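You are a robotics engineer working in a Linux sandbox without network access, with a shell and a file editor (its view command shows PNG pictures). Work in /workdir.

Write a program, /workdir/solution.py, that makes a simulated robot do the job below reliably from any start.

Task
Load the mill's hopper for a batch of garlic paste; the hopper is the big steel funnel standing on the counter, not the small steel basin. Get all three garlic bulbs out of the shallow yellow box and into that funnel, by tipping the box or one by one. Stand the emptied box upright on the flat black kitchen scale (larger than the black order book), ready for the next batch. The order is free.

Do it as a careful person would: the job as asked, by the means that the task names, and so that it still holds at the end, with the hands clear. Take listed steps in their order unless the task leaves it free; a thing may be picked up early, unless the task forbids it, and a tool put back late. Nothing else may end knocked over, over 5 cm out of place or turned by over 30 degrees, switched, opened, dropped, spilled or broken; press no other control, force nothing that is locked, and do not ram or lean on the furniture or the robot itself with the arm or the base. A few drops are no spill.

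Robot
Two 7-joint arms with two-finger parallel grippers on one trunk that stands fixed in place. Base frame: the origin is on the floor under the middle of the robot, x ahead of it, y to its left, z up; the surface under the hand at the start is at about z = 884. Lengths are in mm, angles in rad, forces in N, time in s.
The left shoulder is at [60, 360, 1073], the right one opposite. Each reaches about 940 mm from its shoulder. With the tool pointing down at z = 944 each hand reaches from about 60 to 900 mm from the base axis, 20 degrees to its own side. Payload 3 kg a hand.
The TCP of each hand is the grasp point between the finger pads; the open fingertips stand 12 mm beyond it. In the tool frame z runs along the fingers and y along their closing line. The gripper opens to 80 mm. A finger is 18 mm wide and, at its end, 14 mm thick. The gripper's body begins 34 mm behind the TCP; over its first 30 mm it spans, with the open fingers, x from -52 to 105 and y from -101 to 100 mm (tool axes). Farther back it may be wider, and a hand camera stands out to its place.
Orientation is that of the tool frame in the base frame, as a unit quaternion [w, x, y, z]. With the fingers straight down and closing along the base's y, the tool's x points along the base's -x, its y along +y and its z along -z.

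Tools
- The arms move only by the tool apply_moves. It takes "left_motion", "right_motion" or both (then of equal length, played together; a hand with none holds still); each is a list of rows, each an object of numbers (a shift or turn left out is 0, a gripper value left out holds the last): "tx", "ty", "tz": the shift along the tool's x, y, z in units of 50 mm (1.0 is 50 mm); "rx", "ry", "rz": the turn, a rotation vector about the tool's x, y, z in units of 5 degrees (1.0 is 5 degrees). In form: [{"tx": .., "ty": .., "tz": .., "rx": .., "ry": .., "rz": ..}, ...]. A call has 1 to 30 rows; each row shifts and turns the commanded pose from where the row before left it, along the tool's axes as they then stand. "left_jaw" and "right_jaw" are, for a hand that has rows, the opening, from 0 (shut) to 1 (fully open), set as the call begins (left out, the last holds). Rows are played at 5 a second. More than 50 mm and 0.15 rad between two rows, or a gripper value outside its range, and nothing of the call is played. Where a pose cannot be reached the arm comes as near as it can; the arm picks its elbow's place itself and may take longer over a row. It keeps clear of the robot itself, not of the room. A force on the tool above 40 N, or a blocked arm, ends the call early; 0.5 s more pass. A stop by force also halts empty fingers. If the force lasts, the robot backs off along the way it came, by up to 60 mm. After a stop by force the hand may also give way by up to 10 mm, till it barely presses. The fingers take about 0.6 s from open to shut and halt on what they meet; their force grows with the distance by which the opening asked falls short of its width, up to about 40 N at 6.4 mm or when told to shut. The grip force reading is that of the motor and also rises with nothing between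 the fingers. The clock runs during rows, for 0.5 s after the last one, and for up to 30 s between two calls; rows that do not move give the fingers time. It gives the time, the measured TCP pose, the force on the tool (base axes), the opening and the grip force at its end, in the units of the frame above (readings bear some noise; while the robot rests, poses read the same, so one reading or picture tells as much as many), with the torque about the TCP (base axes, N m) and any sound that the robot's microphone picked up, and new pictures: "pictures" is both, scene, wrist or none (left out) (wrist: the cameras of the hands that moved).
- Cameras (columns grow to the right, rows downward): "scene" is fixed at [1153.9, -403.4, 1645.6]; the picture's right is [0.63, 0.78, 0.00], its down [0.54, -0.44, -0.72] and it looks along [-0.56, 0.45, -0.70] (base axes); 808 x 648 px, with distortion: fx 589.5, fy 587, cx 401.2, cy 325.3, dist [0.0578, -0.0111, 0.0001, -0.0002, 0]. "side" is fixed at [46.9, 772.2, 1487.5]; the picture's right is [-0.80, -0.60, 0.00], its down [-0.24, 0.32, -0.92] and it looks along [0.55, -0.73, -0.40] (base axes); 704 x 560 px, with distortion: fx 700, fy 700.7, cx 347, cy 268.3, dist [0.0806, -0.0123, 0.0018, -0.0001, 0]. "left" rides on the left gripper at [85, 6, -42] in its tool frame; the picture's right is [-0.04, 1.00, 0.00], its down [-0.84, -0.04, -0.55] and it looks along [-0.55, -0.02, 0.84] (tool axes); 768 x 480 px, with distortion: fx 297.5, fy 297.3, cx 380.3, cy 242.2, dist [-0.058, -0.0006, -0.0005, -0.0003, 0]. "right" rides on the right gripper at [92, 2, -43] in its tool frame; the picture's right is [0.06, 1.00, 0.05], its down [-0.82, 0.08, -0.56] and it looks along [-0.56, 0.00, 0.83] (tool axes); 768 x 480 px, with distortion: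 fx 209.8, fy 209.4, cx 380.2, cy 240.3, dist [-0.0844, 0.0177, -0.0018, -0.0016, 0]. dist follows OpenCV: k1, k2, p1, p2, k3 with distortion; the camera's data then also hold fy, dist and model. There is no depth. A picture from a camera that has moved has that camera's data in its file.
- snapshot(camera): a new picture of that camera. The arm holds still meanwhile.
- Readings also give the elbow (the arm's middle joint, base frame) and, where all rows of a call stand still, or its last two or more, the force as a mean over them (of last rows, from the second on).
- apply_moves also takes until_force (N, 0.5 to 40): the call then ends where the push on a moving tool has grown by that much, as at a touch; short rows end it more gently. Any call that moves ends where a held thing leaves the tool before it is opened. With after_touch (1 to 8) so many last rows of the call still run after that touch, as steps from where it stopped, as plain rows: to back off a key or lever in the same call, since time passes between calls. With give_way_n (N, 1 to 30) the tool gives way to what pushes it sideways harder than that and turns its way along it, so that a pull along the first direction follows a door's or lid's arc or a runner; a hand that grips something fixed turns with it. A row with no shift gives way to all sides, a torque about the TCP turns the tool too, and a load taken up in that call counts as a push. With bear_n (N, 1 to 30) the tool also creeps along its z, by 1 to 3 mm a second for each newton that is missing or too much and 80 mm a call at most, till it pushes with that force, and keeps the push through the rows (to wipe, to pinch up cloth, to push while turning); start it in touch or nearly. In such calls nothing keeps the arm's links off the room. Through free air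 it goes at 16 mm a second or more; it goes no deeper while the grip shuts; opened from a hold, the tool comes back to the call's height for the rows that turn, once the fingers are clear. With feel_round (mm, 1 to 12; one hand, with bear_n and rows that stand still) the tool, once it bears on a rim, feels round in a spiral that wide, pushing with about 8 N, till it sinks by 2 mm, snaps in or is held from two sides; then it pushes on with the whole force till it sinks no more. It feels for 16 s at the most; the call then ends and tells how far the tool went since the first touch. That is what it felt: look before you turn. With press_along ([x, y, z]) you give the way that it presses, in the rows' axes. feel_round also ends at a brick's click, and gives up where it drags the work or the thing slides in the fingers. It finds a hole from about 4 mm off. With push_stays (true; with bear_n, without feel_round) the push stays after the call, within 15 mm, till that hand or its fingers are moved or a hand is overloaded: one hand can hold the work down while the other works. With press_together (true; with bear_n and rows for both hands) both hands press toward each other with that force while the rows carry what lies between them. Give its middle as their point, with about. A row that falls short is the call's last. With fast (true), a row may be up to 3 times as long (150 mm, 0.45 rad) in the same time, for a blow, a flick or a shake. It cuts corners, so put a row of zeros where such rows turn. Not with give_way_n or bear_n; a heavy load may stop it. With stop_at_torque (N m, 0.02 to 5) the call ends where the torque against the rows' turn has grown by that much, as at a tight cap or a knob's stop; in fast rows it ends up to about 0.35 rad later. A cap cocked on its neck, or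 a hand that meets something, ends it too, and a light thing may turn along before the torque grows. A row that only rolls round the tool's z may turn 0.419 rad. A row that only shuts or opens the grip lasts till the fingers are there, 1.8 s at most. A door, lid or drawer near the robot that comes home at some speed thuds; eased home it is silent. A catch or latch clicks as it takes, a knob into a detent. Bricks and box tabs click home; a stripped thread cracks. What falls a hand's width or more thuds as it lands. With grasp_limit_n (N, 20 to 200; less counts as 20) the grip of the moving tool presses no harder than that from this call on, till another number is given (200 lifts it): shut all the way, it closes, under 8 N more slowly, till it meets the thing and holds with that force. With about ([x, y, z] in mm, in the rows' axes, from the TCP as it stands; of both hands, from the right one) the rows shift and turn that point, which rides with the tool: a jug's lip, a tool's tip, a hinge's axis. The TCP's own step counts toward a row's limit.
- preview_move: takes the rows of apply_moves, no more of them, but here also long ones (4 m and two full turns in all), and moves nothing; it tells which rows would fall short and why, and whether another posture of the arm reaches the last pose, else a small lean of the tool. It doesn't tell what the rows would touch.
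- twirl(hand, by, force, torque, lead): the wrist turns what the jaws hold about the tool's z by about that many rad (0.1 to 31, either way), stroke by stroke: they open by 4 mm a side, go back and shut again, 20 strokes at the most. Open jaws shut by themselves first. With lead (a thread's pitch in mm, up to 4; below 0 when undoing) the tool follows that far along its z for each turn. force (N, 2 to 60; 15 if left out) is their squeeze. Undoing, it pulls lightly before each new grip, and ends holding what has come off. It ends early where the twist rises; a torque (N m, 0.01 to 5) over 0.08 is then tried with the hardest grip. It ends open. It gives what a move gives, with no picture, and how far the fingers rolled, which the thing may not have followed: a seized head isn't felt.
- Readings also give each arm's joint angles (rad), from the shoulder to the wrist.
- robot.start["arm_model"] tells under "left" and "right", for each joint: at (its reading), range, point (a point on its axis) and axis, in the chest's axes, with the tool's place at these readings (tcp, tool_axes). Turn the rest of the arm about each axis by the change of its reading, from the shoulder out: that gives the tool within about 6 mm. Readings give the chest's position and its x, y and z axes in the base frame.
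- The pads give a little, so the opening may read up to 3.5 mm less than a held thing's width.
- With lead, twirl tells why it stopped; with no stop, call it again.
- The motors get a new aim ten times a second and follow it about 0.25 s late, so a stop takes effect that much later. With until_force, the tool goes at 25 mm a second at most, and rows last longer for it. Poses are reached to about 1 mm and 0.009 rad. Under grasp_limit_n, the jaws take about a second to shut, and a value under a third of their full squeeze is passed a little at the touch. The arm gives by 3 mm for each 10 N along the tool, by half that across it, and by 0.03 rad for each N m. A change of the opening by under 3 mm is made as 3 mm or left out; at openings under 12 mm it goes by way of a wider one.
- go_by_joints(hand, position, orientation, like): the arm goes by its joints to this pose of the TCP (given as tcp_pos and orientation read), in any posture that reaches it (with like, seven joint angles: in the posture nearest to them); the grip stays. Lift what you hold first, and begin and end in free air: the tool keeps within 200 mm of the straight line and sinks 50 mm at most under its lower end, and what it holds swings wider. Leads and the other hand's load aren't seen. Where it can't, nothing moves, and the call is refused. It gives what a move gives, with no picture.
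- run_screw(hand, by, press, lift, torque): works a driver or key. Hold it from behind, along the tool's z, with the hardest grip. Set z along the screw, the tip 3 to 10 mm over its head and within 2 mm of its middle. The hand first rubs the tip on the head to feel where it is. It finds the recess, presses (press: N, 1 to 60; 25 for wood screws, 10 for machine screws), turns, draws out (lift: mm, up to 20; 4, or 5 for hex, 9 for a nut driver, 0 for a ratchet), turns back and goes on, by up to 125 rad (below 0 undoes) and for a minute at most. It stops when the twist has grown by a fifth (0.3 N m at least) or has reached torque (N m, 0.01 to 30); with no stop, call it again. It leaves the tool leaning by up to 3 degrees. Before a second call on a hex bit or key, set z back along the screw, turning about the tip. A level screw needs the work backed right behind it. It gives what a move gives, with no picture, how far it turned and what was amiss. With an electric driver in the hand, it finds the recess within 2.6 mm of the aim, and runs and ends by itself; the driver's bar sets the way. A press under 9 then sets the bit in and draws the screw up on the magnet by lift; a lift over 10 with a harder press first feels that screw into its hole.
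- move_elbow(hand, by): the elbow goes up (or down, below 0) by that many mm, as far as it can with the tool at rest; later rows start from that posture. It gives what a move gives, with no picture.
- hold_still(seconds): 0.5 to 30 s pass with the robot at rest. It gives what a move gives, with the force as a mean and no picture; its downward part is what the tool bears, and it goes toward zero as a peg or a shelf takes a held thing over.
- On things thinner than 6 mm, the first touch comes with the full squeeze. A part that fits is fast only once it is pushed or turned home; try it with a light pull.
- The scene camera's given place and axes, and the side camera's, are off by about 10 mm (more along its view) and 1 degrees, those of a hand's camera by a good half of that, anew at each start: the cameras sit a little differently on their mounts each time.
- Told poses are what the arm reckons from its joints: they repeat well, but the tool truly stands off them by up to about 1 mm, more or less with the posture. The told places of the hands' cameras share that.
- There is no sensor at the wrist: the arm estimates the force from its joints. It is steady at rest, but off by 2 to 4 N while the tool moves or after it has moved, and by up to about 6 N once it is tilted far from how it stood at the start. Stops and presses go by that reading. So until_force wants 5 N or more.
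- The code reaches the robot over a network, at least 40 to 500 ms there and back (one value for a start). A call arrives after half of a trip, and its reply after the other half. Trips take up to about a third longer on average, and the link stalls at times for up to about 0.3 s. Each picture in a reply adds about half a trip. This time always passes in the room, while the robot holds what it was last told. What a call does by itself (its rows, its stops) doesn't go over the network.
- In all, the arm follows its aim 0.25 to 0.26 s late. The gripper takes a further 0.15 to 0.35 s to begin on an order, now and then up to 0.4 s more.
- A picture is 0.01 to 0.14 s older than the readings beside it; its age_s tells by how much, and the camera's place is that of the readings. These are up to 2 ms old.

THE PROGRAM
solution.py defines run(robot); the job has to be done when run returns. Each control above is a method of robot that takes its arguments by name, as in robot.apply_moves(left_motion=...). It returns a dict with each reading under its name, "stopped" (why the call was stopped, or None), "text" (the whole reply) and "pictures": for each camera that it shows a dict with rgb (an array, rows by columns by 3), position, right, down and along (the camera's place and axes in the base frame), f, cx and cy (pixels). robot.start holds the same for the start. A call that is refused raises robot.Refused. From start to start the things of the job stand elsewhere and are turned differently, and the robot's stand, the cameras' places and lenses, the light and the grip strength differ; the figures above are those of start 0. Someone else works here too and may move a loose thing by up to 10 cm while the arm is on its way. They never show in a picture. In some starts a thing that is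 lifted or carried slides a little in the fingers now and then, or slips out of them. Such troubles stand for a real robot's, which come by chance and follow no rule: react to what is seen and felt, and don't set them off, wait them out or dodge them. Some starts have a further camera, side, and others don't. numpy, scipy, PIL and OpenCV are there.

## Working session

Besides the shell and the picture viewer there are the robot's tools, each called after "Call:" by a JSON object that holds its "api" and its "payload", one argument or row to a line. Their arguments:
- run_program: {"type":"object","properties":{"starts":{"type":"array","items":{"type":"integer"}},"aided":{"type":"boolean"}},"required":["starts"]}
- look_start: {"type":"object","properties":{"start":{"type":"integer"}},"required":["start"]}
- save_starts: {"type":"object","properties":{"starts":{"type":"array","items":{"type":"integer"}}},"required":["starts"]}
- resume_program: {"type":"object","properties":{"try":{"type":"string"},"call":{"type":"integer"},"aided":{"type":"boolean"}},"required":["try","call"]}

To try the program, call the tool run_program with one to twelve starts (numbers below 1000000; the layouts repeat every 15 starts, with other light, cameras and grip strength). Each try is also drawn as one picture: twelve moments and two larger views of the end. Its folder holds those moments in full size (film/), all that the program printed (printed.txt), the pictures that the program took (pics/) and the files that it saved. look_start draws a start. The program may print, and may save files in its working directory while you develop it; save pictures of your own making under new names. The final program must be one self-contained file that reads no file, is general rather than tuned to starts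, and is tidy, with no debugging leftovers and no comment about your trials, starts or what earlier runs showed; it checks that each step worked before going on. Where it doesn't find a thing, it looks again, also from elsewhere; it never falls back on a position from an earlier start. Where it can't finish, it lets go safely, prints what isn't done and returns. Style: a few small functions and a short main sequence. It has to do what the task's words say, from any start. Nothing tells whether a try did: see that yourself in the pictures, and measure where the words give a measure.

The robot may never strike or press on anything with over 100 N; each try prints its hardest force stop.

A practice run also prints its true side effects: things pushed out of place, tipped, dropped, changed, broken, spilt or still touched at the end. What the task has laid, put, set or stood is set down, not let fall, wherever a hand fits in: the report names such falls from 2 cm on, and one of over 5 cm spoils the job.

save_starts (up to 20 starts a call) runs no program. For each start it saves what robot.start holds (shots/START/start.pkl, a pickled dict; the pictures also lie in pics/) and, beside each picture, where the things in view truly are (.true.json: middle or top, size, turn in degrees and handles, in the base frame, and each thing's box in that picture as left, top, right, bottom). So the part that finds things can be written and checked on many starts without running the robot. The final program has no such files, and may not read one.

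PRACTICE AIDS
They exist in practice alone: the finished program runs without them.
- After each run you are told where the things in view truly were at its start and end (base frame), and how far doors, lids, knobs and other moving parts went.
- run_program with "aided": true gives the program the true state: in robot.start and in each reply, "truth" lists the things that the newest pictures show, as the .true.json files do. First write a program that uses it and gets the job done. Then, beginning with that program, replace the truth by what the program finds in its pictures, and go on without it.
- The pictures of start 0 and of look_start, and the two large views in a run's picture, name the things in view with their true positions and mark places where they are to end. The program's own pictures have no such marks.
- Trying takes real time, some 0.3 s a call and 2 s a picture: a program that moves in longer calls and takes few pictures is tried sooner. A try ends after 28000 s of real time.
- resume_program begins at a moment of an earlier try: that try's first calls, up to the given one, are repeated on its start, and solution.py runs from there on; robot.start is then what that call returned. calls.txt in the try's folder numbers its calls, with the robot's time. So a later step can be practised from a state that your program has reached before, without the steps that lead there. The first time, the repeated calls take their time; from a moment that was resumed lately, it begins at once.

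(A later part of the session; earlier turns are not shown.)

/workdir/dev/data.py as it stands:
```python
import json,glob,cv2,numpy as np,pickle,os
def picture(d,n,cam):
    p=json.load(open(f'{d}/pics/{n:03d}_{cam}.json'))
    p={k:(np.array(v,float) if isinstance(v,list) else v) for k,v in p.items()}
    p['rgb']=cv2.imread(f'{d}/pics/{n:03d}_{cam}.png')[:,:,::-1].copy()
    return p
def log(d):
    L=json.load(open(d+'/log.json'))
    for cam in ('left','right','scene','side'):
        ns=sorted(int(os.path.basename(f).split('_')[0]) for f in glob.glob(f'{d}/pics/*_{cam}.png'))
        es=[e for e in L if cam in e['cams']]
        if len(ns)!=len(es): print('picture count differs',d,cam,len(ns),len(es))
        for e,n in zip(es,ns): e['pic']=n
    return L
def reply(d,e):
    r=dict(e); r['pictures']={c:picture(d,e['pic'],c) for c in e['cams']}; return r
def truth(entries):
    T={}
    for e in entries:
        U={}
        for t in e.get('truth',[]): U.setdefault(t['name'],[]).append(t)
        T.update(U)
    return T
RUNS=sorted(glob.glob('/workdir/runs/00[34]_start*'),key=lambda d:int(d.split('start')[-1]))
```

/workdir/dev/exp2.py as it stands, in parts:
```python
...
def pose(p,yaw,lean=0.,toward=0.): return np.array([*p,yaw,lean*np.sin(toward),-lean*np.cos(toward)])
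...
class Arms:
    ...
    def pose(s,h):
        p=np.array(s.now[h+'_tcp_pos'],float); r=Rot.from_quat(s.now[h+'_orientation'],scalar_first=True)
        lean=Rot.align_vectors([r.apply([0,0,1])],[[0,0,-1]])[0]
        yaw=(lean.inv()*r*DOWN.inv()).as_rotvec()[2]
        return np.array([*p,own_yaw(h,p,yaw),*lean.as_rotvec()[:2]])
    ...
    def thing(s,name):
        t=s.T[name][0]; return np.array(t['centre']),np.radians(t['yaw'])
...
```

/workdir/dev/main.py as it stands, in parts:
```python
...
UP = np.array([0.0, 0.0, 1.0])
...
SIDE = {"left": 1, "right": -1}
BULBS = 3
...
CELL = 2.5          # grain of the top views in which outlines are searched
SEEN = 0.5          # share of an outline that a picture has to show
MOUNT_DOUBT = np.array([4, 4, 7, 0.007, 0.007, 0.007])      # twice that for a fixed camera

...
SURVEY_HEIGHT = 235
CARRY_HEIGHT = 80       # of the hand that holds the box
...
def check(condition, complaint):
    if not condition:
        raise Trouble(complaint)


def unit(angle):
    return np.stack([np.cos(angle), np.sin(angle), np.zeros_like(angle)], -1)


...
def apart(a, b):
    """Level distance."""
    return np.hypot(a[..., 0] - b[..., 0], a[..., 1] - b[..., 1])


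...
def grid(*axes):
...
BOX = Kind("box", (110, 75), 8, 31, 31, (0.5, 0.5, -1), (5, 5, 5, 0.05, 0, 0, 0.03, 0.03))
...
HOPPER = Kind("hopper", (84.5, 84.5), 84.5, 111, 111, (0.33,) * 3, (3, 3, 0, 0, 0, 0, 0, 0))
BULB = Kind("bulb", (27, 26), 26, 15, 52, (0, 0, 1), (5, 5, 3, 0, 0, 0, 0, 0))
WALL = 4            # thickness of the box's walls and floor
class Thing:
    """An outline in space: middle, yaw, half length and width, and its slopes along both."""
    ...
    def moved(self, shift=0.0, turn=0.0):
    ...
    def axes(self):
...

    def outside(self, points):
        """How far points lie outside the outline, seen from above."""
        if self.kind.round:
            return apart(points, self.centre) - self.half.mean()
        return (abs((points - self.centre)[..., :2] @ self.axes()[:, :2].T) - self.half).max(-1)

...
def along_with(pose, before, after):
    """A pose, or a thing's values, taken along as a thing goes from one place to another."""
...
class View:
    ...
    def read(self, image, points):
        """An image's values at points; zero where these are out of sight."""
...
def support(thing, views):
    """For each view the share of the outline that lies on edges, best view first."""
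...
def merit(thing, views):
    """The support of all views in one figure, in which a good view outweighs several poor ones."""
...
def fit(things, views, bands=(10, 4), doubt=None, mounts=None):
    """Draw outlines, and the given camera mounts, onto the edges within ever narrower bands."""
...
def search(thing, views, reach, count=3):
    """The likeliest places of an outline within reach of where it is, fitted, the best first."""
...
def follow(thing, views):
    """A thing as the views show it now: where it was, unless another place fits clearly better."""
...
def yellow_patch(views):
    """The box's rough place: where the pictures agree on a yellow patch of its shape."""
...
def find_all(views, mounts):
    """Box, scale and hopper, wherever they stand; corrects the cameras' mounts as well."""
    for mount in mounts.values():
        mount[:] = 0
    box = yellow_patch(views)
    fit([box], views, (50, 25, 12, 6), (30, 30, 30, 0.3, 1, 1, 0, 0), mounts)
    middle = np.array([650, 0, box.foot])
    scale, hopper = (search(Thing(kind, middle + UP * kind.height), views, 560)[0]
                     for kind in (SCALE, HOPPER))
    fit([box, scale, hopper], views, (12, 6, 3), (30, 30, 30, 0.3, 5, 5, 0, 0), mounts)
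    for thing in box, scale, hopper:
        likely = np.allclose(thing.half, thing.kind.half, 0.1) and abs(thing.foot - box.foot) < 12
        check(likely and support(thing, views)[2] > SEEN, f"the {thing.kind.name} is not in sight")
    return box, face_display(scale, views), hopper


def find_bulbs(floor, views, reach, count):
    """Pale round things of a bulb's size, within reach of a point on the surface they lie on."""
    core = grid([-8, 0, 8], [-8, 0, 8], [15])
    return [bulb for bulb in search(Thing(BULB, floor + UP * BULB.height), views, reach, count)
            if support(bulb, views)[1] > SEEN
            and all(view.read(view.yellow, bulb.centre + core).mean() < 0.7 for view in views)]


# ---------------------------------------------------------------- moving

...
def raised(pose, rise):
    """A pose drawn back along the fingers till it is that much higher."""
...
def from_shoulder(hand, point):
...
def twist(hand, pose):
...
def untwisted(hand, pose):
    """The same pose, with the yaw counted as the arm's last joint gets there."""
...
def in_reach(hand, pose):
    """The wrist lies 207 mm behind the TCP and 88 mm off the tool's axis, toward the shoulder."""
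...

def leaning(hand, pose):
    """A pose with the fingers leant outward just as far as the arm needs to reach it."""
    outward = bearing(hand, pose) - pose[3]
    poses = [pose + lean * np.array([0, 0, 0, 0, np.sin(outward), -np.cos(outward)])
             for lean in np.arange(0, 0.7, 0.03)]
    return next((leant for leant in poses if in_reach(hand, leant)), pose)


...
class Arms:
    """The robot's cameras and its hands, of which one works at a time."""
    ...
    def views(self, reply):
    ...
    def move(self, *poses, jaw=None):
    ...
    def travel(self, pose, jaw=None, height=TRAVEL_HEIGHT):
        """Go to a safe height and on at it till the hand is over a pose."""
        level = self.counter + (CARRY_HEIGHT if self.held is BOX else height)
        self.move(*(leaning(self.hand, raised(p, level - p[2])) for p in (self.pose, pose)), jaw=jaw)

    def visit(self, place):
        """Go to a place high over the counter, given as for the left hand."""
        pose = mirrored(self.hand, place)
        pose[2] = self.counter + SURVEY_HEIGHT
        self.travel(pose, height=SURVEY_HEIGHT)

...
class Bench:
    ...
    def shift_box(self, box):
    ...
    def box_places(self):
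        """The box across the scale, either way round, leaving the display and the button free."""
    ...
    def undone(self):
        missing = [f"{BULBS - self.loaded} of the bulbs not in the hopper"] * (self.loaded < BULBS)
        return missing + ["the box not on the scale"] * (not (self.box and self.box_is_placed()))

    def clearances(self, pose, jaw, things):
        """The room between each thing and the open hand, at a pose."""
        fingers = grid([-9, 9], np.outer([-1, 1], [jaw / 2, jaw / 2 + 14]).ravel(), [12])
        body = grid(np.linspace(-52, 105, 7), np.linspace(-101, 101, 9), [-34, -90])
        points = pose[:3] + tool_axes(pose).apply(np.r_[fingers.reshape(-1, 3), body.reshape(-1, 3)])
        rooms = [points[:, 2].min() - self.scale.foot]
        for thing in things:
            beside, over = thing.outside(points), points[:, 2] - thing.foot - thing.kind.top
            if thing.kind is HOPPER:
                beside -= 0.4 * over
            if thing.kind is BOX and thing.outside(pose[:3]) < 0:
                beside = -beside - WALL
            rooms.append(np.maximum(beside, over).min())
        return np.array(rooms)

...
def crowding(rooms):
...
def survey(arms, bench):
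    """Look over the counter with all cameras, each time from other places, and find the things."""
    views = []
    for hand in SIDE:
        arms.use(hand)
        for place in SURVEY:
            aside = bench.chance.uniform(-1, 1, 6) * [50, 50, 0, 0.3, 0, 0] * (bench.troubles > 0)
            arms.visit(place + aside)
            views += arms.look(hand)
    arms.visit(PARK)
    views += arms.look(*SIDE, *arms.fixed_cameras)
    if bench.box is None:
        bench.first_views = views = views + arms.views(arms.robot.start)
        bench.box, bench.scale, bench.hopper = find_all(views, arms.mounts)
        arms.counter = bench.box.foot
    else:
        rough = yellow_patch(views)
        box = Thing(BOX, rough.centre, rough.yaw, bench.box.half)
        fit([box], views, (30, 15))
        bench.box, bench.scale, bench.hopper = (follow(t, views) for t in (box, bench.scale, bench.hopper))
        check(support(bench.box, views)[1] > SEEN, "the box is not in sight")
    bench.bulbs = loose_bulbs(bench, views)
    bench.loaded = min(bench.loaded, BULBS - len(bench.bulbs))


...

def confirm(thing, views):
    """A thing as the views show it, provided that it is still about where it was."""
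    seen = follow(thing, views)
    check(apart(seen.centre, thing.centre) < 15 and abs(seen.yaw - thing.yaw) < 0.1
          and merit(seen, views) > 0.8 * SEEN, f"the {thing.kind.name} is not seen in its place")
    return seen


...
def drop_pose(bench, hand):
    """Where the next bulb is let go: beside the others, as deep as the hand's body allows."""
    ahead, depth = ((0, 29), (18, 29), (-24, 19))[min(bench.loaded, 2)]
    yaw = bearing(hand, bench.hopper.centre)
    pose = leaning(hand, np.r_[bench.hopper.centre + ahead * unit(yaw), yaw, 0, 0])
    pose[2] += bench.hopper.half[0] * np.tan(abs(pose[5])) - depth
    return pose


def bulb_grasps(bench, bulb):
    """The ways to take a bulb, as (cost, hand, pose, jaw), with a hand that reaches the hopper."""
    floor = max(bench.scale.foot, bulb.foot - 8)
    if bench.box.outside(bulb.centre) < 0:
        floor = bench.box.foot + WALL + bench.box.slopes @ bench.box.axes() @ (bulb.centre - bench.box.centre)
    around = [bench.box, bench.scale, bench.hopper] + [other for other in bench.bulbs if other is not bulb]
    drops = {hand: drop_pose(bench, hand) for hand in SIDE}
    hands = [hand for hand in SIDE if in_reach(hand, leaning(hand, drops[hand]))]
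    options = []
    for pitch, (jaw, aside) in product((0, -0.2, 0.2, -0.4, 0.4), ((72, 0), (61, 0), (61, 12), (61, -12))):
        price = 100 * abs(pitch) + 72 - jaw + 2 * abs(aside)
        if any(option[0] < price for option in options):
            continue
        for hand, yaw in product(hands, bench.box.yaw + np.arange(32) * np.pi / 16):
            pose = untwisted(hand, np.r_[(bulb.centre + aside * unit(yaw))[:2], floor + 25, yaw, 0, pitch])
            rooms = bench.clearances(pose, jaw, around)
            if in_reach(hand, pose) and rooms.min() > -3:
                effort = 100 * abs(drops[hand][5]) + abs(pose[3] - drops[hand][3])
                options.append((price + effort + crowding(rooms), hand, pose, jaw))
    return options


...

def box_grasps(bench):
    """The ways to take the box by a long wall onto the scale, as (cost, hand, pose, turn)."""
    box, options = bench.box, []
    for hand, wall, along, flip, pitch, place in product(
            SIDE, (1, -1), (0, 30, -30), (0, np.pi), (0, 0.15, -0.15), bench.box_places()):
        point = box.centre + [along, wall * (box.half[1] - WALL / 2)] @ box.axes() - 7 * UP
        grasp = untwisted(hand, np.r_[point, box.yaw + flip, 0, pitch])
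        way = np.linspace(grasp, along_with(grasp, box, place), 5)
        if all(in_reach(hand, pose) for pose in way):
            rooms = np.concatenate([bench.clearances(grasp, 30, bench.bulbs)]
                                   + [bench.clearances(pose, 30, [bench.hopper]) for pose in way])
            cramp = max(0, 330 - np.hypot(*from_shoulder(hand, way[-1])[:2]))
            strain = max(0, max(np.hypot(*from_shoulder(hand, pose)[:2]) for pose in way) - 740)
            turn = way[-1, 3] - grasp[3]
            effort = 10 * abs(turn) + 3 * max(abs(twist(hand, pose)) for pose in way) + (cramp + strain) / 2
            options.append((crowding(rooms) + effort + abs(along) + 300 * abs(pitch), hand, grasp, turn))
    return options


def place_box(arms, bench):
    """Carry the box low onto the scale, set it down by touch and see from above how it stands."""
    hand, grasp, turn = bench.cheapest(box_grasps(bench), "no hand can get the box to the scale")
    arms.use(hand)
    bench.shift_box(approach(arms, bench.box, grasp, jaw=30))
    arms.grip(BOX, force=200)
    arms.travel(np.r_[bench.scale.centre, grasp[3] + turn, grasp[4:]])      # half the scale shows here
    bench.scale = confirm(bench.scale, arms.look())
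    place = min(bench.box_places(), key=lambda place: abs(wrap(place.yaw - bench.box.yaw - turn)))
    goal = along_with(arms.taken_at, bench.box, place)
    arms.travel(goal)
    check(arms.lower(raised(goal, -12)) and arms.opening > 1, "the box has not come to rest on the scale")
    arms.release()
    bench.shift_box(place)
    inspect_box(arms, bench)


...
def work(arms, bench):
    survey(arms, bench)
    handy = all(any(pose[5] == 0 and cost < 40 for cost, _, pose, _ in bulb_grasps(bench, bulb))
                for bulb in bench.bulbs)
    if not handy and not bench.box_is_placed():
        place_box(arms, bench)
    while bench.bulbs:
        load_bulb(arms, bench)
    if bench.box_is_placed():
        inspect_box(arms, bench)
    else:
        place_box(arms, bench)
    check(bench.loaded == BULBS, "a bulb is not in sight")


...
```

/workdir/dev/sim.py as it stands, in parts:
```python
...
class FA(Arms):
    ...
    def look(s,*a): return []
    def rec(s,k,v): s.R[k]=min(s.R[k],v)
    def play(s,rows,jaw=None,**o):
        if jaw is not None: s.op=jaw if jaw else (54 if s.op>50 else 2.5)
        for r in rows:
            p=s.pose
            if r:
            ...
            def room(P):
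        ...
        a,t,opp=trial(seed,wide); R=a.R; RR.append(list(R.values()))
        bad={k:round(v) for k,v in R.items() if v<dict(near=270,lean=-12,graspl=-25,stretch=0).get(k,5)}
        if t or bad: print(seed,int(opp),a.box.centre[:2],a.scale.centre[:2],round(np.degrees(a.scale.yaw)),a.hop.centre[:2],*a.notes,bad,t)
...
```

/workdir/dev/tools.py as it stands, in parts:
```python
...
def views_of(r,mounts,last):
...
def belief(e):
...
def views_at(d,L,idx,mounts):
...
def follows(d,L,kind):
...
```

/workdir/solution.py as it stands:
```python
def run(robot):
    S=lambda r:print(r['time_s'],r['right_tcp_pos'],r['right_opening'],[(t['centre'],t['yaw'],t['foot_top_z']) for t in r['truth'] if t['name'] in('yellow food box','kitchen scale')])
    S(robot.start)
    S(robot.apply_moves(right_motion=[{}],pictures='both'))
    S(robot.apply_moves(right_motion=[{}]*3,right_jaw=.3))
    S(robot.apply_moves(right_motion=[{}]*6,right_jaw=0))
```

```bash
cd /workdir/dev; python - <<'E'
s=open('main.py').read()
def rep(a,b):
    global s
    assert s.count(a)==1,(s.count(a),a)
    s=s.replace(a,b)
def cut(a,b,new):
    global s
    i=s.index(a); j=s.index(b,i); s=s[:i]+new+s[j:]
rep('''def leaning(hand, pose):
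    """A pose with the fingers leant outward just as far as the arm needs to reach it."""
''','''def leaning(hand, pose, span):
    """A pose leant outward as far as the arm needs, and raised so that nothing within span sinks."""
''')
rep('np.array([0, 0, 0, 0, np.sin(outward)','np.array([0, 0, span, 0, np.sin(outward)')
cut('''        level = self.counter + (CARRY''','''    def visit''','''        height, span = (CARRY_HEIGHT, np.hypot(*BOX.half)) if self.held is BOX else (height, 0)
        now, then = self.pose[2] - self.counter, pose[2] - self.counter
        poses = raised(self.pose, np.clip(now, height, SURVEY_HEIGHT) - now), raised(pose, height - then)
        self.move(*(leaning(self.hand, pose, span) for pose in poses), jaw=jaw)

''')
cut('''    pose = leaning(hand, np.r_[bench.hopper''','''def bulb_grasps''','''    point = bench.hopper.centre + ahead * unit(yaw) - depth * UP
    return leaning(hand, np.r_[point, yaw, 0, 0], 1.1 * bench.hopper.half[0])


''')
rep('in_reach(hand, leaning(hand, drops[hand]))','in_reach(hand, drops[hand])')
cut('def box_grasps','def place_box','''def box_grasps(bench):
    """The ways to take the box by a wall onto the scale, as (cost, hand, pose, turn)."""
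    box, options = bench.box, []
    for hand, wall, along, flip, pitch, place in product(
            SIDE, box.yaw + np.arange(4) * np.pi / 2, (0, 25, -25, 50, -50), (1, -1),
            (0, 0.18, -0.18), bench.box_places()):
        lever = abs(box.axes() @ unit(wall)) @ box.half - WALL / 2
        point = box.level_with_rim(box.centre + lever * unit(wall) + along * unit(wall + np.pi / 2))
        grasp = untwisted(hand, np.r_[point - 7 * UP, wall + flip * np.pi / 2, 0, pitch])
        way = np.linspace(grasp, along_with(grasp, box, place), 5)
        if all(in_reach(hand, pose) for pose in way):
            rooms = np.concatenate([bench.clearances(grasp, 30, [bench.scale, *bench.bulbs])]
                                   + [bench.clearances(pose, 30, [bench.hopper]) for pose in way])
            spans = [np.hypot(*from_shoulder(hand, pose)[:2]) for pose in way]
            strain = max(0, 330 - min(spans)) + max(0, max(spans) - 740)
            turn = way[-1, 3] - grasp[3]
            effort = 10 * abs(turn) + 3 * max(abs(twist(hand, pose)) for pose in way) + strain / 2
            options.append((crowding(rooms) + effort + lever + abs(along) + 300 * abs(pitch), hand, grasp, turn))
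    return options


''')
rep('''    def outside(self, points):''','''    def level_with_rim(self, point):
        """The point of the outline's plane that lies over or under a point."""
        return self.centre + self.axes()[:, :2] @ (point - self.centre)[:2] @ self.axes()

    def outside(self, points):''')
rep('''floor = bench.box.foot + WALL + bench.box.slopes @ bench.box.axes() @ (bulb.centre - bench.box.centre)''',
    '''floor = bench.box.level_with_rim(bulb.centre)[2] - BOX.height + WALL''')
open('main.py','w').write(s)
s=open('sim.py').read()
rep("near=270","near=225")
rep("def rec(s,k,v): s.R[k]=min(s.R[k],v)","""def rec(s,k,v):
        if v<s.R[k]:
            s.R[k]=v; f=sys._getframe(); n=[]
            while f.f_code.co_name!='work': n.append(f.f_code.co_name+str(f.f_lineno)); f=f.f_back
            s.__dict__.setdefault('W',{})[k]='/'.join(n[:-3:-1])""")
rep("bad={k:round(v) for","bad={k:(round(v),a.W[k]) for")
rep("lean=-12,graspl=-25,stretch=0","lean=-50,graspl=-25,stretch=-6,handhop=0")
open('sim.py','w').write(s)
E
time (python sim.py 0 100 1.0 > /tmp/a.txt & python sim.py 100 200 1.0 > /tmp/b.txt; wait); cat /tmp/a.txt /tmp/b.txt | head -50
```

```text
0 1 [443.  17.] [764. -36.] 114 [ 506. -226.] lg0.0 lg0.0 lg0.0 lB0.0 {'stretch': (-31, 'place_box726/inspect_box733')} 
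2 1 [513.  58.] [871.  53.] 22 [ 574. -329.] rg0.0 rg0.0 rg0.0 lB0.0 {'stretch': (-11, 'place_box726/inspect_box733')} 
9 1 [494.  96.] [896. 123.] -5 [ 562. -132.] lg0.0 lg0.0 lg0.0 lB0.0 {'lean': (-51, 'place_box718/travel489')} 
10 1 [533.  65.] [849.  38.] 117 [ 576. -328.] rg0.0 rg0.0 rg0.0 rB0.0 {'stretch': (-16, 'place_box726/inspect_box733'), 'lean': (-60, 'place_box718/travel489')} 
33 0 [738. -80.] [ 381. -109.] -93 [681. 153.] lg0.0 lg-0.2 rg0.0 rB0.0 {'handhop': (-2, 'load_bulb679/travel489')} 
40 0 [752. -88.] [435. -72.] -140 [685. 157.] rg0.0 rg0.0 rg0.0 rB0.0 {'handhop': (-1, 'load_bulb679/travel489')} 
46 1 [498.  55.] [797.  21.] 137 [ 504. -187.] lg0.0 lg0.0 lg0.0 lB0.0 {'stretch': (-31, 'place_box726/inspect_box733')} 
67 1 [498.  76.] [872.  38.] -100 [ 554. -348.] rg0.0 rg0.0 rg0.0 lB0.0 {'stretch': (-13, 'place_box726/inspect_box733'), 'lean': (-51, 'place_box718/travel489')} 
72 1 [479.  37.] [818. -11.] 147 [ 512. -236.] rg0.0 rg0.0 rg0.0 lB0.0 {'stretch': (-59, 'place_box726/inspect_box733')} 
74 0 [ 767. -136.] [ 517. -116.] 5 [740. 143.] lg-0.2 lg0.4 rg0.0 rB0.0 {'handhop': (-3, 'load_bulb677/approach637'), 'graspl': (-40, 'load_bulb678/grip503')} 
81 1 [526. 126.] [874. 228.] 150 [ 574. -323.] rg0.0 rg0.0 rg0.0 lB0.0 {'stretch': (-40, 'place_box726/inspect_box733')} 
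['boxhop', 'boxmug', 'handhop', 'handmug', 'stretch', 'twist', 'near', 'lean', 'graspl']
[[  9.  48.  -3.   6. -59.  27. 321. -60. -40.]
 [ 12.  52.  -1.  53. -31.  41. 342. -51. -20.]
 [ 40.  96.  16.  77.  -2.  48. 369. -12.   0.]
 [ 90. 134. 105. 116.   5. 100. 433.   0.   0.]]
110 0 [783. -46.] [ 398. -107.] 9 [694. 192.] lg0.0 rg0.0 rg0.0 rB0.0 {'handhop': (-3, 'load_bulb679/travel489')} 
111 1 [514.  77.] [860. 134.] -58 [ 518. -240.] lg0.0 lg0.0 rg0.0 lB0.0 {'stretch': (-36, 'place_box726/inspect_box733')} 
117 1 [508.  86.] [865. 115.] 130 [ 558. -141.] lg0.0 lg0.0 lg0.0 lB0.0 {'stretch': (-57, 'place_box726/inspect_box733')} 
137 1 [486. 121.] [865. 162.] 119 [ 526. -220.] lg0.0 lg0.0 lg0.0 lB0.0 {'stretch': (-47, 'place_box726/inspect_box733')} 
138 0 [ 766. -215.] [ 385. -192.] -51 [728.  30.] rg0.0 rg0.0 rg0.0 rB0.0 {'handhop': (-7, 'load_bulb679/travel489')} 
145 1 [524.  26.] [876. -40.] -79 [ 555. -231.] lg0.0 rg0.0 lg0.0 rB0.0 {'stretch': (-15, 'place_box726/inspect_box733'), 'lean': (-54, 'place_box718/travel489')} 
168 1 [529. 131.] [899. 156.] 123 [ 554. -113.] lg0.0 lg0.0 lg0.0 lB0.0 {'stretch': (-69, 'place_box726/inspect_box733')} 
176 1 [544.  87.] [898.  69.] -48 [ 562. -151.] lg0.0 rg0.0 lg0.0 lB0.2 {'stretch': (-93, 'place_box726/inspect_box733'), 'lean': (-51, 'place_box718/travel489')} 
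195 1 [530.  78.] [825.  76.] -47 [ 577. -317.] rg0.0 rg0.0 rg0.0 lB0.0 {'stretch': (-10, 'place_box726/inspect_box733')} 
['boxhop', 'boxmug', 'handhop', 'handmug', 'stretch', 'twist', 'near', 'lean', 'graspl']
[[ 24.  46.  -7.  40. -93.  28. 306. -54. -20.]
 [ 25.  62.   0.  45. -57.  33. 315. -45. -20.]
 [ 40.  85.  24.  64.  -3.  50. 349. -19.   0.]
 [ 93. 144. 102. 115.   5. 114. 424.   0.   0.]]
real	3m16.354s
user	4m43.728s
sys	0m0.343s
```

```bash
cd /workdir/dev; cat > ed.py <<'E'
class Ed:
    def __init__(s,f='/workdir/dev/main.py'): s.f=f; s.s=open(f).read()
    def rep(s,a,b):
        assert s.s.count(a)==1,(s.s.count(a),a); s.s=s.s.replace(a,b)
    def cut(s,a,b,new):
        i=s.s.index(a); j=s.s.index(b,i); s.s=s.s[:i]+new+s.s[j:]
    def save(s): open(s.f,'w').write(s.s)
E
python - <<'E'
from ed import *
e=Ed()
e.cut('''        poses = raised(self.pose, np.clip''','''    def visit''','''        start, end = raised(self.pose, np.clip(now, height, SURVEY_HEIGHT) - now), raised(pose, height - then)
        self.move(*(leaning(self.hand, pose, span) for pose in np.linspace(start, end, 4)), jaw=jaw)

''')
e.rep('''            if thing.kind is HOPPER:
                beside -= 0.4 * over
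''','')
e.save()
E
sed -i 's/lean=-50,graspl=-25,stretch=-6/lean=-65,graspl=-25,stretch=-10/' sim.py
time (python sim.py 0 100 1.0 > /tmp/a.txt & python sim.py 100 200 1.0 > /tmp/b.txt; wait); cat /tmp/a.txt /tmp/b.txt | head -50
```

```text
['boxhop', 'boxmug', 'handhop', 'handmug', 'stretch', 'twist', 'near', 'lean', 'graspl']
[[  8.  48.   6.   6.  -8.  27. 321. -60. -20.]
 [ 12.  52.   8.  53.  -3.  41. 342. -51. -20.]
 [ 41.  96.  22.  77.  -1.  50. 369. -12.   0.]
 [ 90. 135. 106. 116.   5. 103. 438.   0.   0.]]
['boxhop', 'boxmug', 'handhop', 'handmug', 'stretch', 'twist', 'near', 'lean', 'graspl']
[[ 24.  46.   3.  40. -10.  28. 306. -54. -20.]
 [ 24.  62.  10.  45.  -6.  33. 315. -45. -20.]
 [ 40.  85.  24.  64.  -2.  49. 349. -19.   0.]
 [ 93. 144. 102. 115.   5. 110. 430.   0.   0.]]
real	2m39.964s
user	4m47.355s
sys	0m0.387s
```

```bash
cd /workdir/dev; cat > t19.py <<'E'
from tools import *
out=[]
for d in sorted(glob.glob('../shots/*')):
    r=pickle.load(open(d+'/start.pkl','rb')); T={}
    for f in glob.glob(d+'/pics/*.true.json'):
        j=json.load(open(f)); j=j if isinstance(j,list) else j.get('things',j)
        for t in j: T[t['name']]=[t]
    V=views_of(r,{},{}); z=T['yellow food box'][0]['foot_top_z'][0]
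    out.append((d.split('/')[-1],round(r['left_tcp_pos'][2]-z),round(r['right_tcp_pos'][2]-z),round(yellow_patch(V).foot-z),round(yellow_patch([v for v in V if v.name!='side']).foot-z)))
print(*out); print([k for k in r]); print(r['text'][:600])
E
python t19.py; cat > t20.py <<'E'
from tools import *
np.set_printoptions(precision=2)
for d in sorted(glob.glob('../runs/010*')):
    L=log(d); mounts=belief(L[28])[0]; first=views_at(d,L,range(28),mounts)
    for f,idx in follows(d,L,'hopper'):
        if len(idx)<5: continue
        V=views_at(d,L,idx,mounts); T=[t['centre'] for i in idx for t in L[i]['truth'] if t['name']=='garlic bulb']
        _,box,scale,hop,_=belief(L[idx[-1]+1]); out=[]
        for rise in 0,12,24:
            for b in search(Thing(BULB,np.array([650,0,scale.foot+rise+15])),V,560,6):
                e=apart(np.array(T),b.centre).min(); s=support(b,V)
                if (e>20 and s[1]>0.4) or (e<=20 and box.outside(b.centre)>0 and hop.outside(b.centre)>-30): out.append(f"\n   {'TRUE ' if e<=20 else 'false'} r{rise} {b.centre.round()} e{e:.0f} {s[:4]} first {support(b,first)[1]:.2f} hop {apart(b.centre,hop.centre):.0f}")
        print(d[-7:],idx[-1],*out)
E
python t20.py
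```

```text
('0', 420, 430, -25, -25) ('1', 326, 398, 15, 15) ('10', 335, 428, 4, 4) ('1005', 413, 329, 5, -5) ('1008', 367, 403, 13, 13) ('105', 343, 414, 15, 15) ('108', 387, 399, -7, -7) ('11', 414, 386, 12, 12) ('12', 336, 401, 3, 23) ('13', 323, 341, 12, 22) ('14', 432, 335, 21, 21) ('15', 394, 368, 5, 15) ('16', 336, 333, 15, 15) ('17', 362, 411, 17, 7) ('18', 323, 422, 13, 3) ('19', 364, 398, -1, -1) ('2', 339, 330, 17, 17) ('3', 426, 406, 13, 23) ('30000', 404, 328, 5, 5) ('30003', 417, 368, 13, 23) ('4', 326, 428, 9, 9) ('450000', 336, 363, 15, 5) ('450003', 420, 370, 13, 23) ('5', 392, 409, -8, -18) ('6', 342, 426, 7, 7) ('7', 429, 431, 13, 23) ('8', 388, 335, -16, -16) ('9', 352, 348, -8, -8) ('999990', 428, 385, 5, 5) ('999993', 370, 392, 3, 13)
['stopped', 'text', 'time_s', 'left_tcp_pos', 'left_orientation', 'left_contact_force', 'left_ft_torque', 'left_opening', 'left_gripper_force', 'left_joint angles', 'left_elbow', 'right_tcp_pos', 'right_orientation', 'right_contact_force', 'right_ft_torque', 'right_opening', 'right_gripper_force', 'right_joint angles', 'right_elbow', 'chest position', 'chest axes', 'pictures', 'arm_model']
time_s: 0.0
left_tcp_pos: [504.9, 194.9, 1246.2]
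left_orientation: [0.0, 0.0, 1.0, -0.001]
left_contact_force: [0.0, 0.0, 0.0]
left_ft_torque: [0.0, 0.0, 0.0]
left_opening: 79.9
left_gripper_force: 0.1
left_joint angles: [0.176, -0.265, 0.152, 1.908, 0.042, 1.497, 0.321]
left_elbow: [54.2, 348.0, 1399.0]
right_tcp_pos: [443.3, -198.3, 1268.2]
right_orientation: [0.0, 0.0, 1.0, -0.001]
right_contact_force: [0.0, 0.0, 0.0]
right_ft_torque: [0.0, 0.0, 0.0]
right_opening: 79.9
right_gripper_force: 0.1
right_joint angles: [0.229, -0.433, 0.131, 2.005, 0.054, 1.567, 0.347]
right_elbow: [0.9, -362.9,
_start1 93 
   false r12 [725. 171. 898.] e307 [0.47 0.43 0.33 0.21] first 0.43 hop 11
_start1 135 
   false r12 [610. -56. 916.] e55 [0.47 0.43 0.43 0.4 ] first 0.19 hop 255 
   false r12 [725. 173. 900.] e309 [0.55 0.48 0.33 0.29] first 0.47 hop 11 
   false r24 [610. -55. 917.] e56 [0.47 0.46 0.41 0.41] first 0.21 hop 255
_start1 177
start11 69 
   false r0 [697.  68. 902.] e225 [0.45 0.43 0.4  0.4 ] first 0.45 hop 283
start11 111 
   false r0 [698.  67. 900.] e223 [0.43 0.41 0.41 0.4 ] first 0.43 hop 283 
   false r12 [698.  68. 901.] e223 [0.43 0.43 0.41 0.41] first 0.43 hop 284
start11 153 
   false r0 [697.  67. 902.] e188 [0.45 0.41 0.41 0.4 ] first 0.45 hop 282 
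   false r12 [697.  69. 903.] e189 [0.45 0.41 0.38 0.34] first 0.43 hop 283
start11 195 
   false r0 [594. -11. 902.] e58 [0.42 0.41 0.41 0.41] first 0.09 hop 158 
   false r0 [698.  68. 901.] e136 [0.43 0.41 0.36 0.36] first 0.43 hop 283
_start4 69
_start4 135 
   TRUE  r0 [536. 157. 895.] e1 [0.71 0.71 0.71 0.67] first 0.14 hop 270 
   TRUE  r12 [536. 157. 895.] e1 [0.71 0.71 0.69 0.67] first 0.14 hop 270 
   TRUE  r24 [536. 148. 904.] e9 [0.69 0.48 0.47 0.4 ] first 0.17 hop 276
_start4 200 
   false r0 [ 718. -357.  896.] e464 [0.48 0.41 0.33 0.21] first 0.41 hop 683
_start4 242 
   TRUE  r0 [580. 175. 904.] e6 [0.58 0.57 0.57 0.56] first 0.19 hop 224 
   false r0 [ 718. -357.  897.] e551 [0.41 0.41 0.21 0.17] first 0.41 hop 682 
   TRUE  r12 [580. 175. 905.] e6 [0.61 0.59 0.57 0.56] first 0.21 hop 224 
   TRUE  r24 [580. 175. 906.] e7 [0.59 0.58 0.57 0.54] first 0.21 hop 224
_start7 69 
   false r0 [598. -31. 888.] e238 [0.46 0.41 0.36 0.34] first 0.40 hop 302 
   false r0 [ 606. -146.  888.] e220 [0.41 0.41 0.38 0.36] first 0.40 hop 401
_start7 111 
   false r0 [429. -41. 885.] e403 [0.5  0.45 0.43 0.4 ] first 0.45 hop 423
_start7 153 
   false r0 [431. -42. 886.] e398 [0.43 0.43 0.22 0.21] first 0.47 hop 424
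_start7 219 
   false r0 [429. -42. 884.] e111 [0.53 0.47 0.33 0.29] first 0.45 hop 424 
   false r0 [ 439. -159.  882.] e94 [0.48 0.43 0.38 0.33] first 0.38 hop 500
_start7 261 
   false r0 [ 606. -147.  890.] e75 [0.5  0.43 0.41 0.28] first 0.47 hop 401 
   false r0 [ 437. -159.  883.] e96 [0.55 0.45 0.38 0.29] first 0.40 hop 500
_start7 306 
   false r0 [431. -46. 896.] e109 [0.52 0.48 0.22 0.15] first 0.45 hop 425 
   false r0 [ 439. -160.  883.] e95 [0.45 0.41 0.26 0.21] first 0.41 hop 500
```

```bash
cd /workdir/dev; cat > t20.py <<'E'
from tools import *
np.set_printoptions(precision=2)
core=grid([-8,0,8],[-8,0,8],[15])
def pale(b,V):
    r=np.array([np.median(v.read(v.rgb[...,2],b.centre+core))/np.median(v.rgb[::4,::4,2]) for v in V]); return np.median(r[r>0])
TR=[];FA=[]
for d in sorted(glob.glob('../runs/'+sys.argv[1])):
    L=log(d); mounts=belief(L[28])[0]
    for idx in [list(range(28))]+[idx for f,idx in follows(d,L,'hopper') if len(idx)>5]:
        V=views_at(d,L,idx,mounts); T=np.array([t['centre'] for i in idx for t in L[i]['truth'] if t['name']=='garlic bulb'])
        _,box,scale,hop,_=belief(L[idx[-1]+1])
        C=search(Thing(BULB,box.centre-12*UP),V,115,6)+[b for rise in (0,18) for b in search(Thing(BULB,np.array([650,0,scale.foot+rise+15])),V,560,6)]
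        for b in C:
            if apart(b.centre,hop.centre)<55: continue
            e=apart(T,b.centre).min(); s=support(b,V); row=[s[1],s[3],merit(b,V),pale(b,V),e,*b.centre]
            if e<12: TR.append(row)
            elif s[1]>0.35: FA.append(row)
TR,FA=np.array(TR),np.array(FA)
print(len(TR),np.percentile(TR[:,:4],[0,5,50,100],axis=0),len(FA),np.percentile(FA[:,:4],[0,50,95,100],axis=0),FA[np.argsort(-FA[:,3])[:8]],sep='\n')
E
(python t20.py '010*' > /tmp/a.txt & python t20.py '008*' > /tmp/b.txt; wait); cat /tmp/a.txt /tmp/b.txt
```

```text
145
[[0.4  0.33 1.01 1.99]
 [0.53 0.44 1.23 2.25]
 [0.64 0.59 1.63 2.86]
 [0.71 0.71 2.26 3.39]]
76
[[0.36 0.15 0.67 0.22]
 [0.41 0.33 0.95 0.64]
 [0.47 0.41 1.23 1.55]
 [0.48 0.45 1.37 2.87]]
[[   0.47    0.36    1.04    2.87  296.72  651.04 -356.92  899.79]
 [   0.36    0.28    0.84    2.57  562.7   546.08 -383.28  901.77]
 [   0.38    0.24    0.73    2.36  375.46  549.19 -377.96  902.  ]
 [   0.36    0.28    0.81    1.87  178.55  521.97 -340.14  907.57]
 [   0.39    0.3     0.77    1.44  375.67  519.82 -343.83  910.93]
 [   0.41    0.17    0.67    1.27  551.26  718.42 -357.12  896.96]
 [   0.38    0.33    0.82    1.01   54.01  511.58  -19.34  898.05]
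 [   0.41    0.21    0.8     0.99  464.14  717.8  -357.32  895.96]]
117
[[0.6  0.55 1.39 2.45]
 [0.64 0.58 1.66 2.55]
 [0.67 0.64 2.07 2.85]
 [0.74 0.71 2.42 3.17]]
83
[[0.36 0.22 0.8  0.12]
 [0.41 0.36 1.08 0.64]
 [0.47 0.43 1.38 2.84]
 [0.55 0.45 1.42 3.13]]
[[   0.36    0.26    0.83    3.13  319.12  548.22 -453.73  905.89]
 [   0.38    0.36    0.93    3.05  416.06  444.   -284.51  900.73]
 [   0.45    0.4     1.04    3.02  336.96  572.55 -436.07  912.91]
 [   0.36    0.34    0.91    2.88  311.96  564.91 -381.56  903.23]
 [   0.38    0.34    0.88    2.85  417.2   423.42 -431.09  905.21]
 [   0.36    0.33    0.92    2.74  377.41  569.68 -510.34  900.9 ]
 [   0.43    0.4     1.02    2.64  417.28  497.72 -398.35  902.39]
 [   0.4     0.36    1.04    2.61  294.94  558.87 -301.54  902.31]]
```

```bash
cd /workdir/dev; python - <<'E'
from ed import *
e=Ed()
e.rep('''SEEN = 0.5          # share of an outline that a picture has to show
''','''FAINT, CLEAR = 0.4, 0.5     # share of an outline that a picture has to show
''')
e.rep('support(thing, views)[2] > SEEN','support(thing, views)[2] > CLEAR')
e.rep('0.8 * SEEN','FAINT')
e.cut('def find_bulbs','# ---------------------------------------------------------------- moving','''def is_pale(bulb, views):
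    """Whether most views of a bulb's place show something far whiter than the room."""
    core = bulb.centre + grid([-8, 0, 8], [-8, 0, 8], [15])
    blues = np.array([np.median(view.read(view.rgb[..., 2], core)) / np.median(view.rgb[..., 2])
                      for view in views])
    return (blues > 1.5).sum() > (blues > 0).sum() / 2


def find_bulbs(floor, views, reach):
    """Pale round things of a bulb's size, within reach of a point on the surface they lie on."""
    return [bulb for bulb in search(Thing(BULB, floor + UP * BULB.height), views, reach, 8)
            if support(bulb, views)[1] > FAINT and is_pale(bulb, views)]


''')
e.cut('''    if bench.box is None:
        bench.first''','def confirm','''    if arms.taken_at is None:
        views += arms.views(arms.robot.start) * (bench.first_views is None)
        bench.first_views = bench.first_views or views
        bench.box, bench.scale, bench.hopper = find_all(views, arms.mounts)
        arms.counter = bench.box.foot
    else:
        rough = yellow_patch(views)
        box = Thing(BOX, rough.centre, rough.yaw, bench.box.half)
        fit([box], views, (30, 15))
        bench.box, bench.scale, bench.hopper = (follow(t, views) for t in (box, bench.scale, bench.hopper))
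        check(support(bench.box, views)[1] > CLEAR, "the box is not in sight")
    bench.bulbs = loose_bulbs(bench, views)


def loose_bulbs(bench, views):
    """The bulbs in the box and, after a trouble, any that have come to lie on the counter."""
    floor = bench.box.centre + UP * (WALL - BOX.height)
    found = [bulb for bulb in find_bulbs(floor, views, 115) if bench.box.outside(bulb.centre) < 0]
    for rise in (0, 12, 24) if bench.troubles and len(found) < BULBS else ():
        found += [bulb for bulb in find_bulbs(np.array([650, 0, bench.scale.foot + rise]), views, 560)
                  if support(bulb, views)[2] > CLEAR or not is_pale(bulb, bench.first_views)]
    return [bulb for i, bulb in enumerate(found) if apart(bulb.centre, bench.hopper.centre) > 55
            and all(other.outside(bulb.centre) > 10 for other in found[:i])][:BULBS]


''')
e.rep('''        missing = [f"{BULBS - self.loaded} of the bulbs not in the hopper"] * (self.loaded < BULBS)
''','''        left = max(BULBS - self.loaded, len(self.bulbs))
        missing = [f"{left} of the bulbs not in the hopper"] * (left > 0)
''')
e.rep('check(bench.loaded == BULBS,','check(bench.loaded >= BULBS,')
e.save()
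E
cat > hook_move.py <<'E'

# ---- test: no side camera; after each of the first surveys one belief is displaced ----
_rng=np.random.default_rng(); _survey=survey; _todo=list(_rng.permutation(['box','hopper','scale','bulb']))
def survey(arms,bench):
    _survey(arms,bench)
    if _todo:
        k=_todo.pop(); s=_rng.uniform(20,100)*unit(_rng.uniform(0,6.28)); t=_rng.uniform(-.25,.25); print('MOVE',k,s.round(),round(t,2))
        if k=='box': bench.shift_box(bench.box.moved(s,t))
        if k=='hopper': bench.hopper=bench.hopper.moved(s)
        if k=='scale': bench.scale=bench.scale.moved(s,t)
        if k=='bulb': bench.bulbs=[b.moved(s*.3) for b in bench.bulbs]
_i=Arms.__init__
def _init(s,robot): robot.start['pictures'].pop('side',None); _i(s,robot)
Arms.__init__=_init
E
cat main.py hook_move.py wrap.py > ../solution.py; grep -n SEEN main.py
```

```text
(no output)
```

Call:
{"api": "run_program", "payload": {
  "starts": [5,12,14,18],
  "aided": true
}}

```text
start 5: the program ran to its end; ended at 290 s after 148 calls; force stops 0; side effects: none; picture: runs/014_start5/film.png
truly, at the start (base frame, mm): garlic bulb middle [807.0, -267.0, 907.0], turned -88.0 degrees; mill hopper middle [773.0, 82.0, 933.0], turned -88.0 degrees; garlic bulb middle [801.0, -127.0, 907.0], turned -88.0 degrees; garlic bulb middle [804.0, -197.0, 907.0], turned -88.0 degrees; yellow food box middle [804.0, -197.0, 893.0], turned 2.0 degrees; kitchen scale middle [480.0, -214.0, 886.0], turned 64.0 degrees; ballpoint pen middle [601.0, 27.0, 882.0], turned -16.0 degrees; dish cloth middle [474.0, -461.0, 896.0], its own corners [[377.0, -405.0, 878.0], [443.0, -457.0, 878.0], [514.0, -457.0, 878.0], [496.0, -373.0, 878.0]], 27% lying open; kitchen scale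 tare button middle [581.0, -203.0, 896.0], slid to -0.0 (shut 0.0, open 2.0); ballpoint pen middle [586.0, 284.0, 882.0], turned -5.0 degrees
truly, at the end (base frame, mm): garlic bulb middle [765.0, 81.0, 907.0], turned -129.0 degrees; mill hopper middle [773.0, 82.0, 933.0], turned -88.0 degrees; garlic bulb middle [743.0, 67.0, 942.0], turned -96.0 degrees; garlic bulb middle [801.0, 87.0, 933.0], turned -89.0 degrees; yellow food box middle [469.0, -209.0, 911.0], turned -25.0 degrees; kitchen scale middle [480.0, -214.0, 886.0], turned 64.0 degrees; tissue box middle [469.0, 413.0, 921.0], turned -93.0 degrees; dish cloth middle [368.0, -628.0, 895.0], its own corners [[389.0, -529.0, 888.0], [397.0, -647.0, 878.0], [316.0, -734.0, 878.0], [320.0, -521.0, 878.0]], 34% lying open; dish cloth middle [474.0, -461.0, 896.0], its own corners [[377.0, -405.0, 878.0], [443.0, -457.0, 878.0], [514.0, -457.0, 878.0], [496.0, -373.0, 878.0]], 27% lying open; tissue box middle [495.0, 548.0, 921.0], turned -94.0 degrees; payment notice middle [436.0, 695.0, 926.0], turned -95.0 degrees; ballpoint pen middle [601.0, 328.0, 882.0], turned 0.0 degrees; ballpoint pen middle [586.0, 284.0, 882.0], turned -5.0 degrees; order book cover middle [638.0, 391.0, 886.0], turned to -0.0 degrees (shut 0.0, open 170.0); order book middle [638.0, 391.0, 881.0], turned -92.0 degrees
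truly, parts that move: kitchen scale tare button slides from 0 (shut) to 2 (open) mm: -0 at the start, -0 to -0 on the way, -0 at the end; order book cover turns from 0 (shut) to 170 (open) degrees: -0 at the start, -0 to -0 on the way, -0 at the end
MOVE scale [ 69. -54.   0.] 0.05
Trouble: the scale is not seen in its place
MOVE hopper [-14.  97.   0.] 0.0
Done.

start 12: the program ran to its end; ended at 273 s after 153 calls; force stops 0; side effects: none; picture: runs/014_start12/film.png
truly, at the start (base frame, mm): garlic bulb middle [739.0, -68.0, 906.0], turned -97.0 degrees; mill hopper middle [669.0, 290.0, 932.0], turned -90.0 degrees; garlic bulb middle [756.0, 71.0, 906.0], turned -97.0 degrees; garlic bulb middle [747.0, 1.0, 906.0], turned -97.0 degrees; yellow food box middle [747.0, 1.0, 892.0], turned -7.0 degrees; kitchen scale middle [473.0, -50.0, 885.0], turned 50.0 degrees; ballpoint pen middle [497.0, 235.0, 881.0], turned 25.0 degrees; ballpoint pen middle [436.0, 438.0, 881.0], turned 7.0 degrees; kitchen scale tare button middle [574.0, -63.0, 895.0], slid to -0.0 (shut 0.0, open 2.0); ballpoint pen middle [442.0, 483.0, 881.0], turned 12.0 degrees; dish cloth middle [481.0, -315.0, 894.0], its own corners [[374.0, -280.0, 877.0], [449.0, -317.0, 877.0], [520.0, -302.0, 877.0], [484.0, -224.0, 877.0]], 27% lying open
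truly, at the end (base frame, mm): garlic bulb middle [698.0, 283.0, 931.0], turned -164.0 degrees; mill hopper middle [669.0, 290.0, 932.0], turned -90.0 degrees; garlic bulb middle [660.0, 290.0, 906.0], turned 171.0 degrees; garlic bulb middle [640.0, 304.0, 944.0], turned -126.0 degrees; yellow food box middle [463.0, -45.0, 910.0], turned -39.0 degrees; kitchen scale middle [473.0, -50.0, 885.0], turned 50.0 degrees; tissue box middle [296.0, 539.0, 920.0], turned -81.0 degrees; dish cloth middle [412.0, -500.0, 893.0], its own corners [[412.0, -398.0, 887.0], [444.0, -513.0, 877.0], [383.0, -615.0, 877.0], [343.0, -406.0, 877.0]], 34% lying open; ballpoint pen middle [436.0, 438.0, 881.0], turned 7.0 degrees; ballpoint pen middle [442.0, 483.0, 881.0], turned 12.0 degrees; tissue box middle [293.0, 677.0, 920.0], turned -82.0 degrees; order book cover middle [465.0, 552.0, 885.0], turned to -0.0 degrees (shut 0.0, open 170.0); order book middle [465.0, 552.0, 880.0], turned -80.0 degrees; dish cloth middle [481.0, -315.0, 894.0], its own corners [[374.0, -280.0, 877.0], [449.0, -317.0, 877.0], [520.0, -302.0, 877.0], [484.0, -224.0, 877.0]], 27% lying open; ballpoint pen middle [497.0, 235.0, 881.0], turned 25.0 degrees; payment notice middle [205.0, 809.0, 925.0], turned -83.0 degrees
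truly, parts that move: kitchen scale tare button slides from 0 (shut) to 2 (open) mm: -0 at the start, -0 to -0 on the way, -0 at the end; order book cover turns from 0 (shut) to 170 (open) degrees: -0 at the start, -0 to -0 on the way, -0 at the end; top counter drawer slides from 0 (shut) to 460 (open) mm: 0 at the start, 0 to 0 on the way, 0 at the end
MOVE scale [28. -2.  0.] 0.05
Trouble: the scale is not seen in its place
MOVE bulb [29. -6.  0.] -0.13
Done.

start 14: the program ran to its end; ended at 537 s after 229 calls; force stops 0; side effects: none; picture: runs/014_start14/film.png
truly, at the start (base frame, mm): garlic bulb middle [758.0, -246.0, 918.0], turned -103.0 degrees; mill hopper middle [749.0, 101.0, 944.0], turned -88.0 degrees; garlic bulb middle [791.0, -110.0, 918.0], turned -103.0 degrees; garlic bulb middle [775.0, -178.0, 918.0], turned -103.0 degrees; yellow food box middle [775.0, -178.0, 904.0], turned -13.0 degrees; kitchen scale middle [401.0, -178.0, 897.0], turned 33.0 degrees; kitchen scale tare button middle [494.0, -220.0, 907.0], slid to -0.0 (shut 0.0, open 2.0); dish cloth middle [470.0, -457.0, 906.0], its own corners [[369.0, -408.0, 889.0], [438.0, -455.0, 889.0], [510.0, -450.0, 889.0], [485.0, -368.0, 889.0]], 27% lying open; mug middle [797.0, -499.0, 944.0], turned -129.0 degrees; ballpoint pen middle [575.0, 138.0, 893.0], turned -78.0 degrees
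truly, at the end (base frame, mm): garlic bulb middle [740.0, 104.0, 918.0], turned 169.0 degrees; mill hopper middle [749.0, 101.0, 944.0], turned -88.0 degrees; garlic bulb middle [716.0, 107.0, 954.0], turned 168.0 degrees; garlic bulb middle [777.0, 93.0, 942.0], turned -158.0 degrees; yellow food box middle [394.0, -169.0, 922.0], turned -56.0 degrees; kitchen scale middle [401.0, -178.0, 897.0], turned 33.0 degrees; tissue box middle [401.0, 414.0, 932.0], turned -88.0 degrees; tissue box middle [416.0, 551.0, 932.0], turned -89.0 degrees; dish cloth middle [470.0, -457.0, 906.0], its own corners [[369.0, -408.0, 889.0], [438.0, -455.0, 889.0], [510.0, -450.0, 889.0], [485.0, -368.0, 889.0]], 27% lying open; dish cloth middle [376.0, -631.0, 905.0], its own corners [[391.0, -531.0, 899.0], [406.0, -649.0, 889.0], [332.0, -741.0, 889.0], [321.0, -529.0, 889.0]], 34% lying open; payment notice middle [347.0, 694.0, 937.0], turned -90.0 degrees; ballpoint pen middle [538.0, 339.0, 893.0], turned 5.0 degrees; order book cover middle [570.0, 404.0, 897.0], turned to -0.0 degrees (shut 0.0, open 170.0); order book middle [570.0, 404.0, 892.0], turned -87.0 degrees; ballpoint pen middle [526.0, 295.0, 893.0], turned 0.0 degrees; kitchen scale tare button middle [494.0, -220.0, 907.0], slid to -0.0 (shut 0.0, open 2.0)
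truly, parts that move: kitchen scale tare button slides from 0 (shut) to 2 (open) mm: -0 at the start, -0 to -0 on the way, -0 at the end; order book cover turns from 0 (shut) to 170 (open) degrees: -0 at the start, -0 to -0 on the way, -0 at the end
MOVE hopper [23. 21.  0.] -0.07
Trouble: the hopper is not seen in its place
MOVE scale [26. 87.  0.] -0.19
Trouble: the scale is not seen in its place
MOVE box [ 18. -25.   0.] -0.23
Trouble: the box is not seen in its place
MOVE bulb [ 9. 84.  0.] 0.1
Done.

start 18: the program ran to its end; ended at 440 s after 220 calls; force stops 0; side effects: none; picture: runs/014_start18/film.png
truly, at the start (base frame, mm): garlic bulb middle [528.0, 137.0, 906.0], turned 91.0 degrees; mill hopper middle [546.0, -182.0, 932.0], turned 92.0 degrees; garlic bulb middle [530.0, -3.0, 906.0], turned 91.0 degrees; garlic bulb middle [529.0, 67.0, 906.0], turned 91.0 degrees; yellow food box middle [529.0, 67.0, 892.0], turned -179.0 degrees; kitchen scale middle [813.0, 91.0, 885.0], turned -129.0 degrees; mug middle [616.0, 378.0, 932.0], turned 41.0 degrees; kitchen scale tare button middle [712.0, 102.0, 895.0], slid to -0.0 (shut 0.0, open 2.0); dish cloth middle [842.0, 342.0, 895.0], its own corners [[940.0, 287.0, 877.0], [873.0, 338.0, 877.0], [802.0, 337.0, 877.0], [821.0, 254.0, 877.0]], 27% lying open
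truly, at the end (base frame, mm): garlic bulb middle [562.0, -206.0, 932.0], turned 117.0 degrees; mill hopper middle [546.0, -182.0, 932.0], turned 92.0 degrees; garlic bulb middle [530.0, -155.0, 946.0], turned 144.0 degrees; garlic bulb middle [539.0, -175.0, 906.0], turned 87.0 degrees; yellow food box middle [824.0, 82.0, 910.0], turned 140.0 degrees; kitchen scale middle [813.0, 91.0, 885.0], turned -129.0 degrees; mug middle [616.0, 378.0, 932.0], turned 41.0 degrees; steel basin middle [527.0, -702.0, 907.0], turned 84.0 degrees
truly, parts that move: kitchen scale tare button slides from 0 (shut) to 2 (open) mm: -0 at the start, -0 to -0 on the way, -0 at the end; top counter drawer slides from 0 (shut) to 460 (open) mm: 0 at the start, 0 to 0 on the way, 0 at the end; order book cover turns from 0 (shut) to 170 (open) degrees: -0 at the start, -0 to -0 on the way, -0 at the end
MOVE box [-32. -34.   0.] 0.13
Trouble: the bulb is not seen in its place
MOVE hopper [36. 19.  0.] 0.2
Trouble: the hopper is not seen in its place
MOVE scale [-32.  50.   0.] -0.09
Trouble: stopped in row 4 (left hand): the held thing left the tool; the commanded pose is now the measured one
MOVE bulb [-59. -64.   0.] -0.15
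Done.
```

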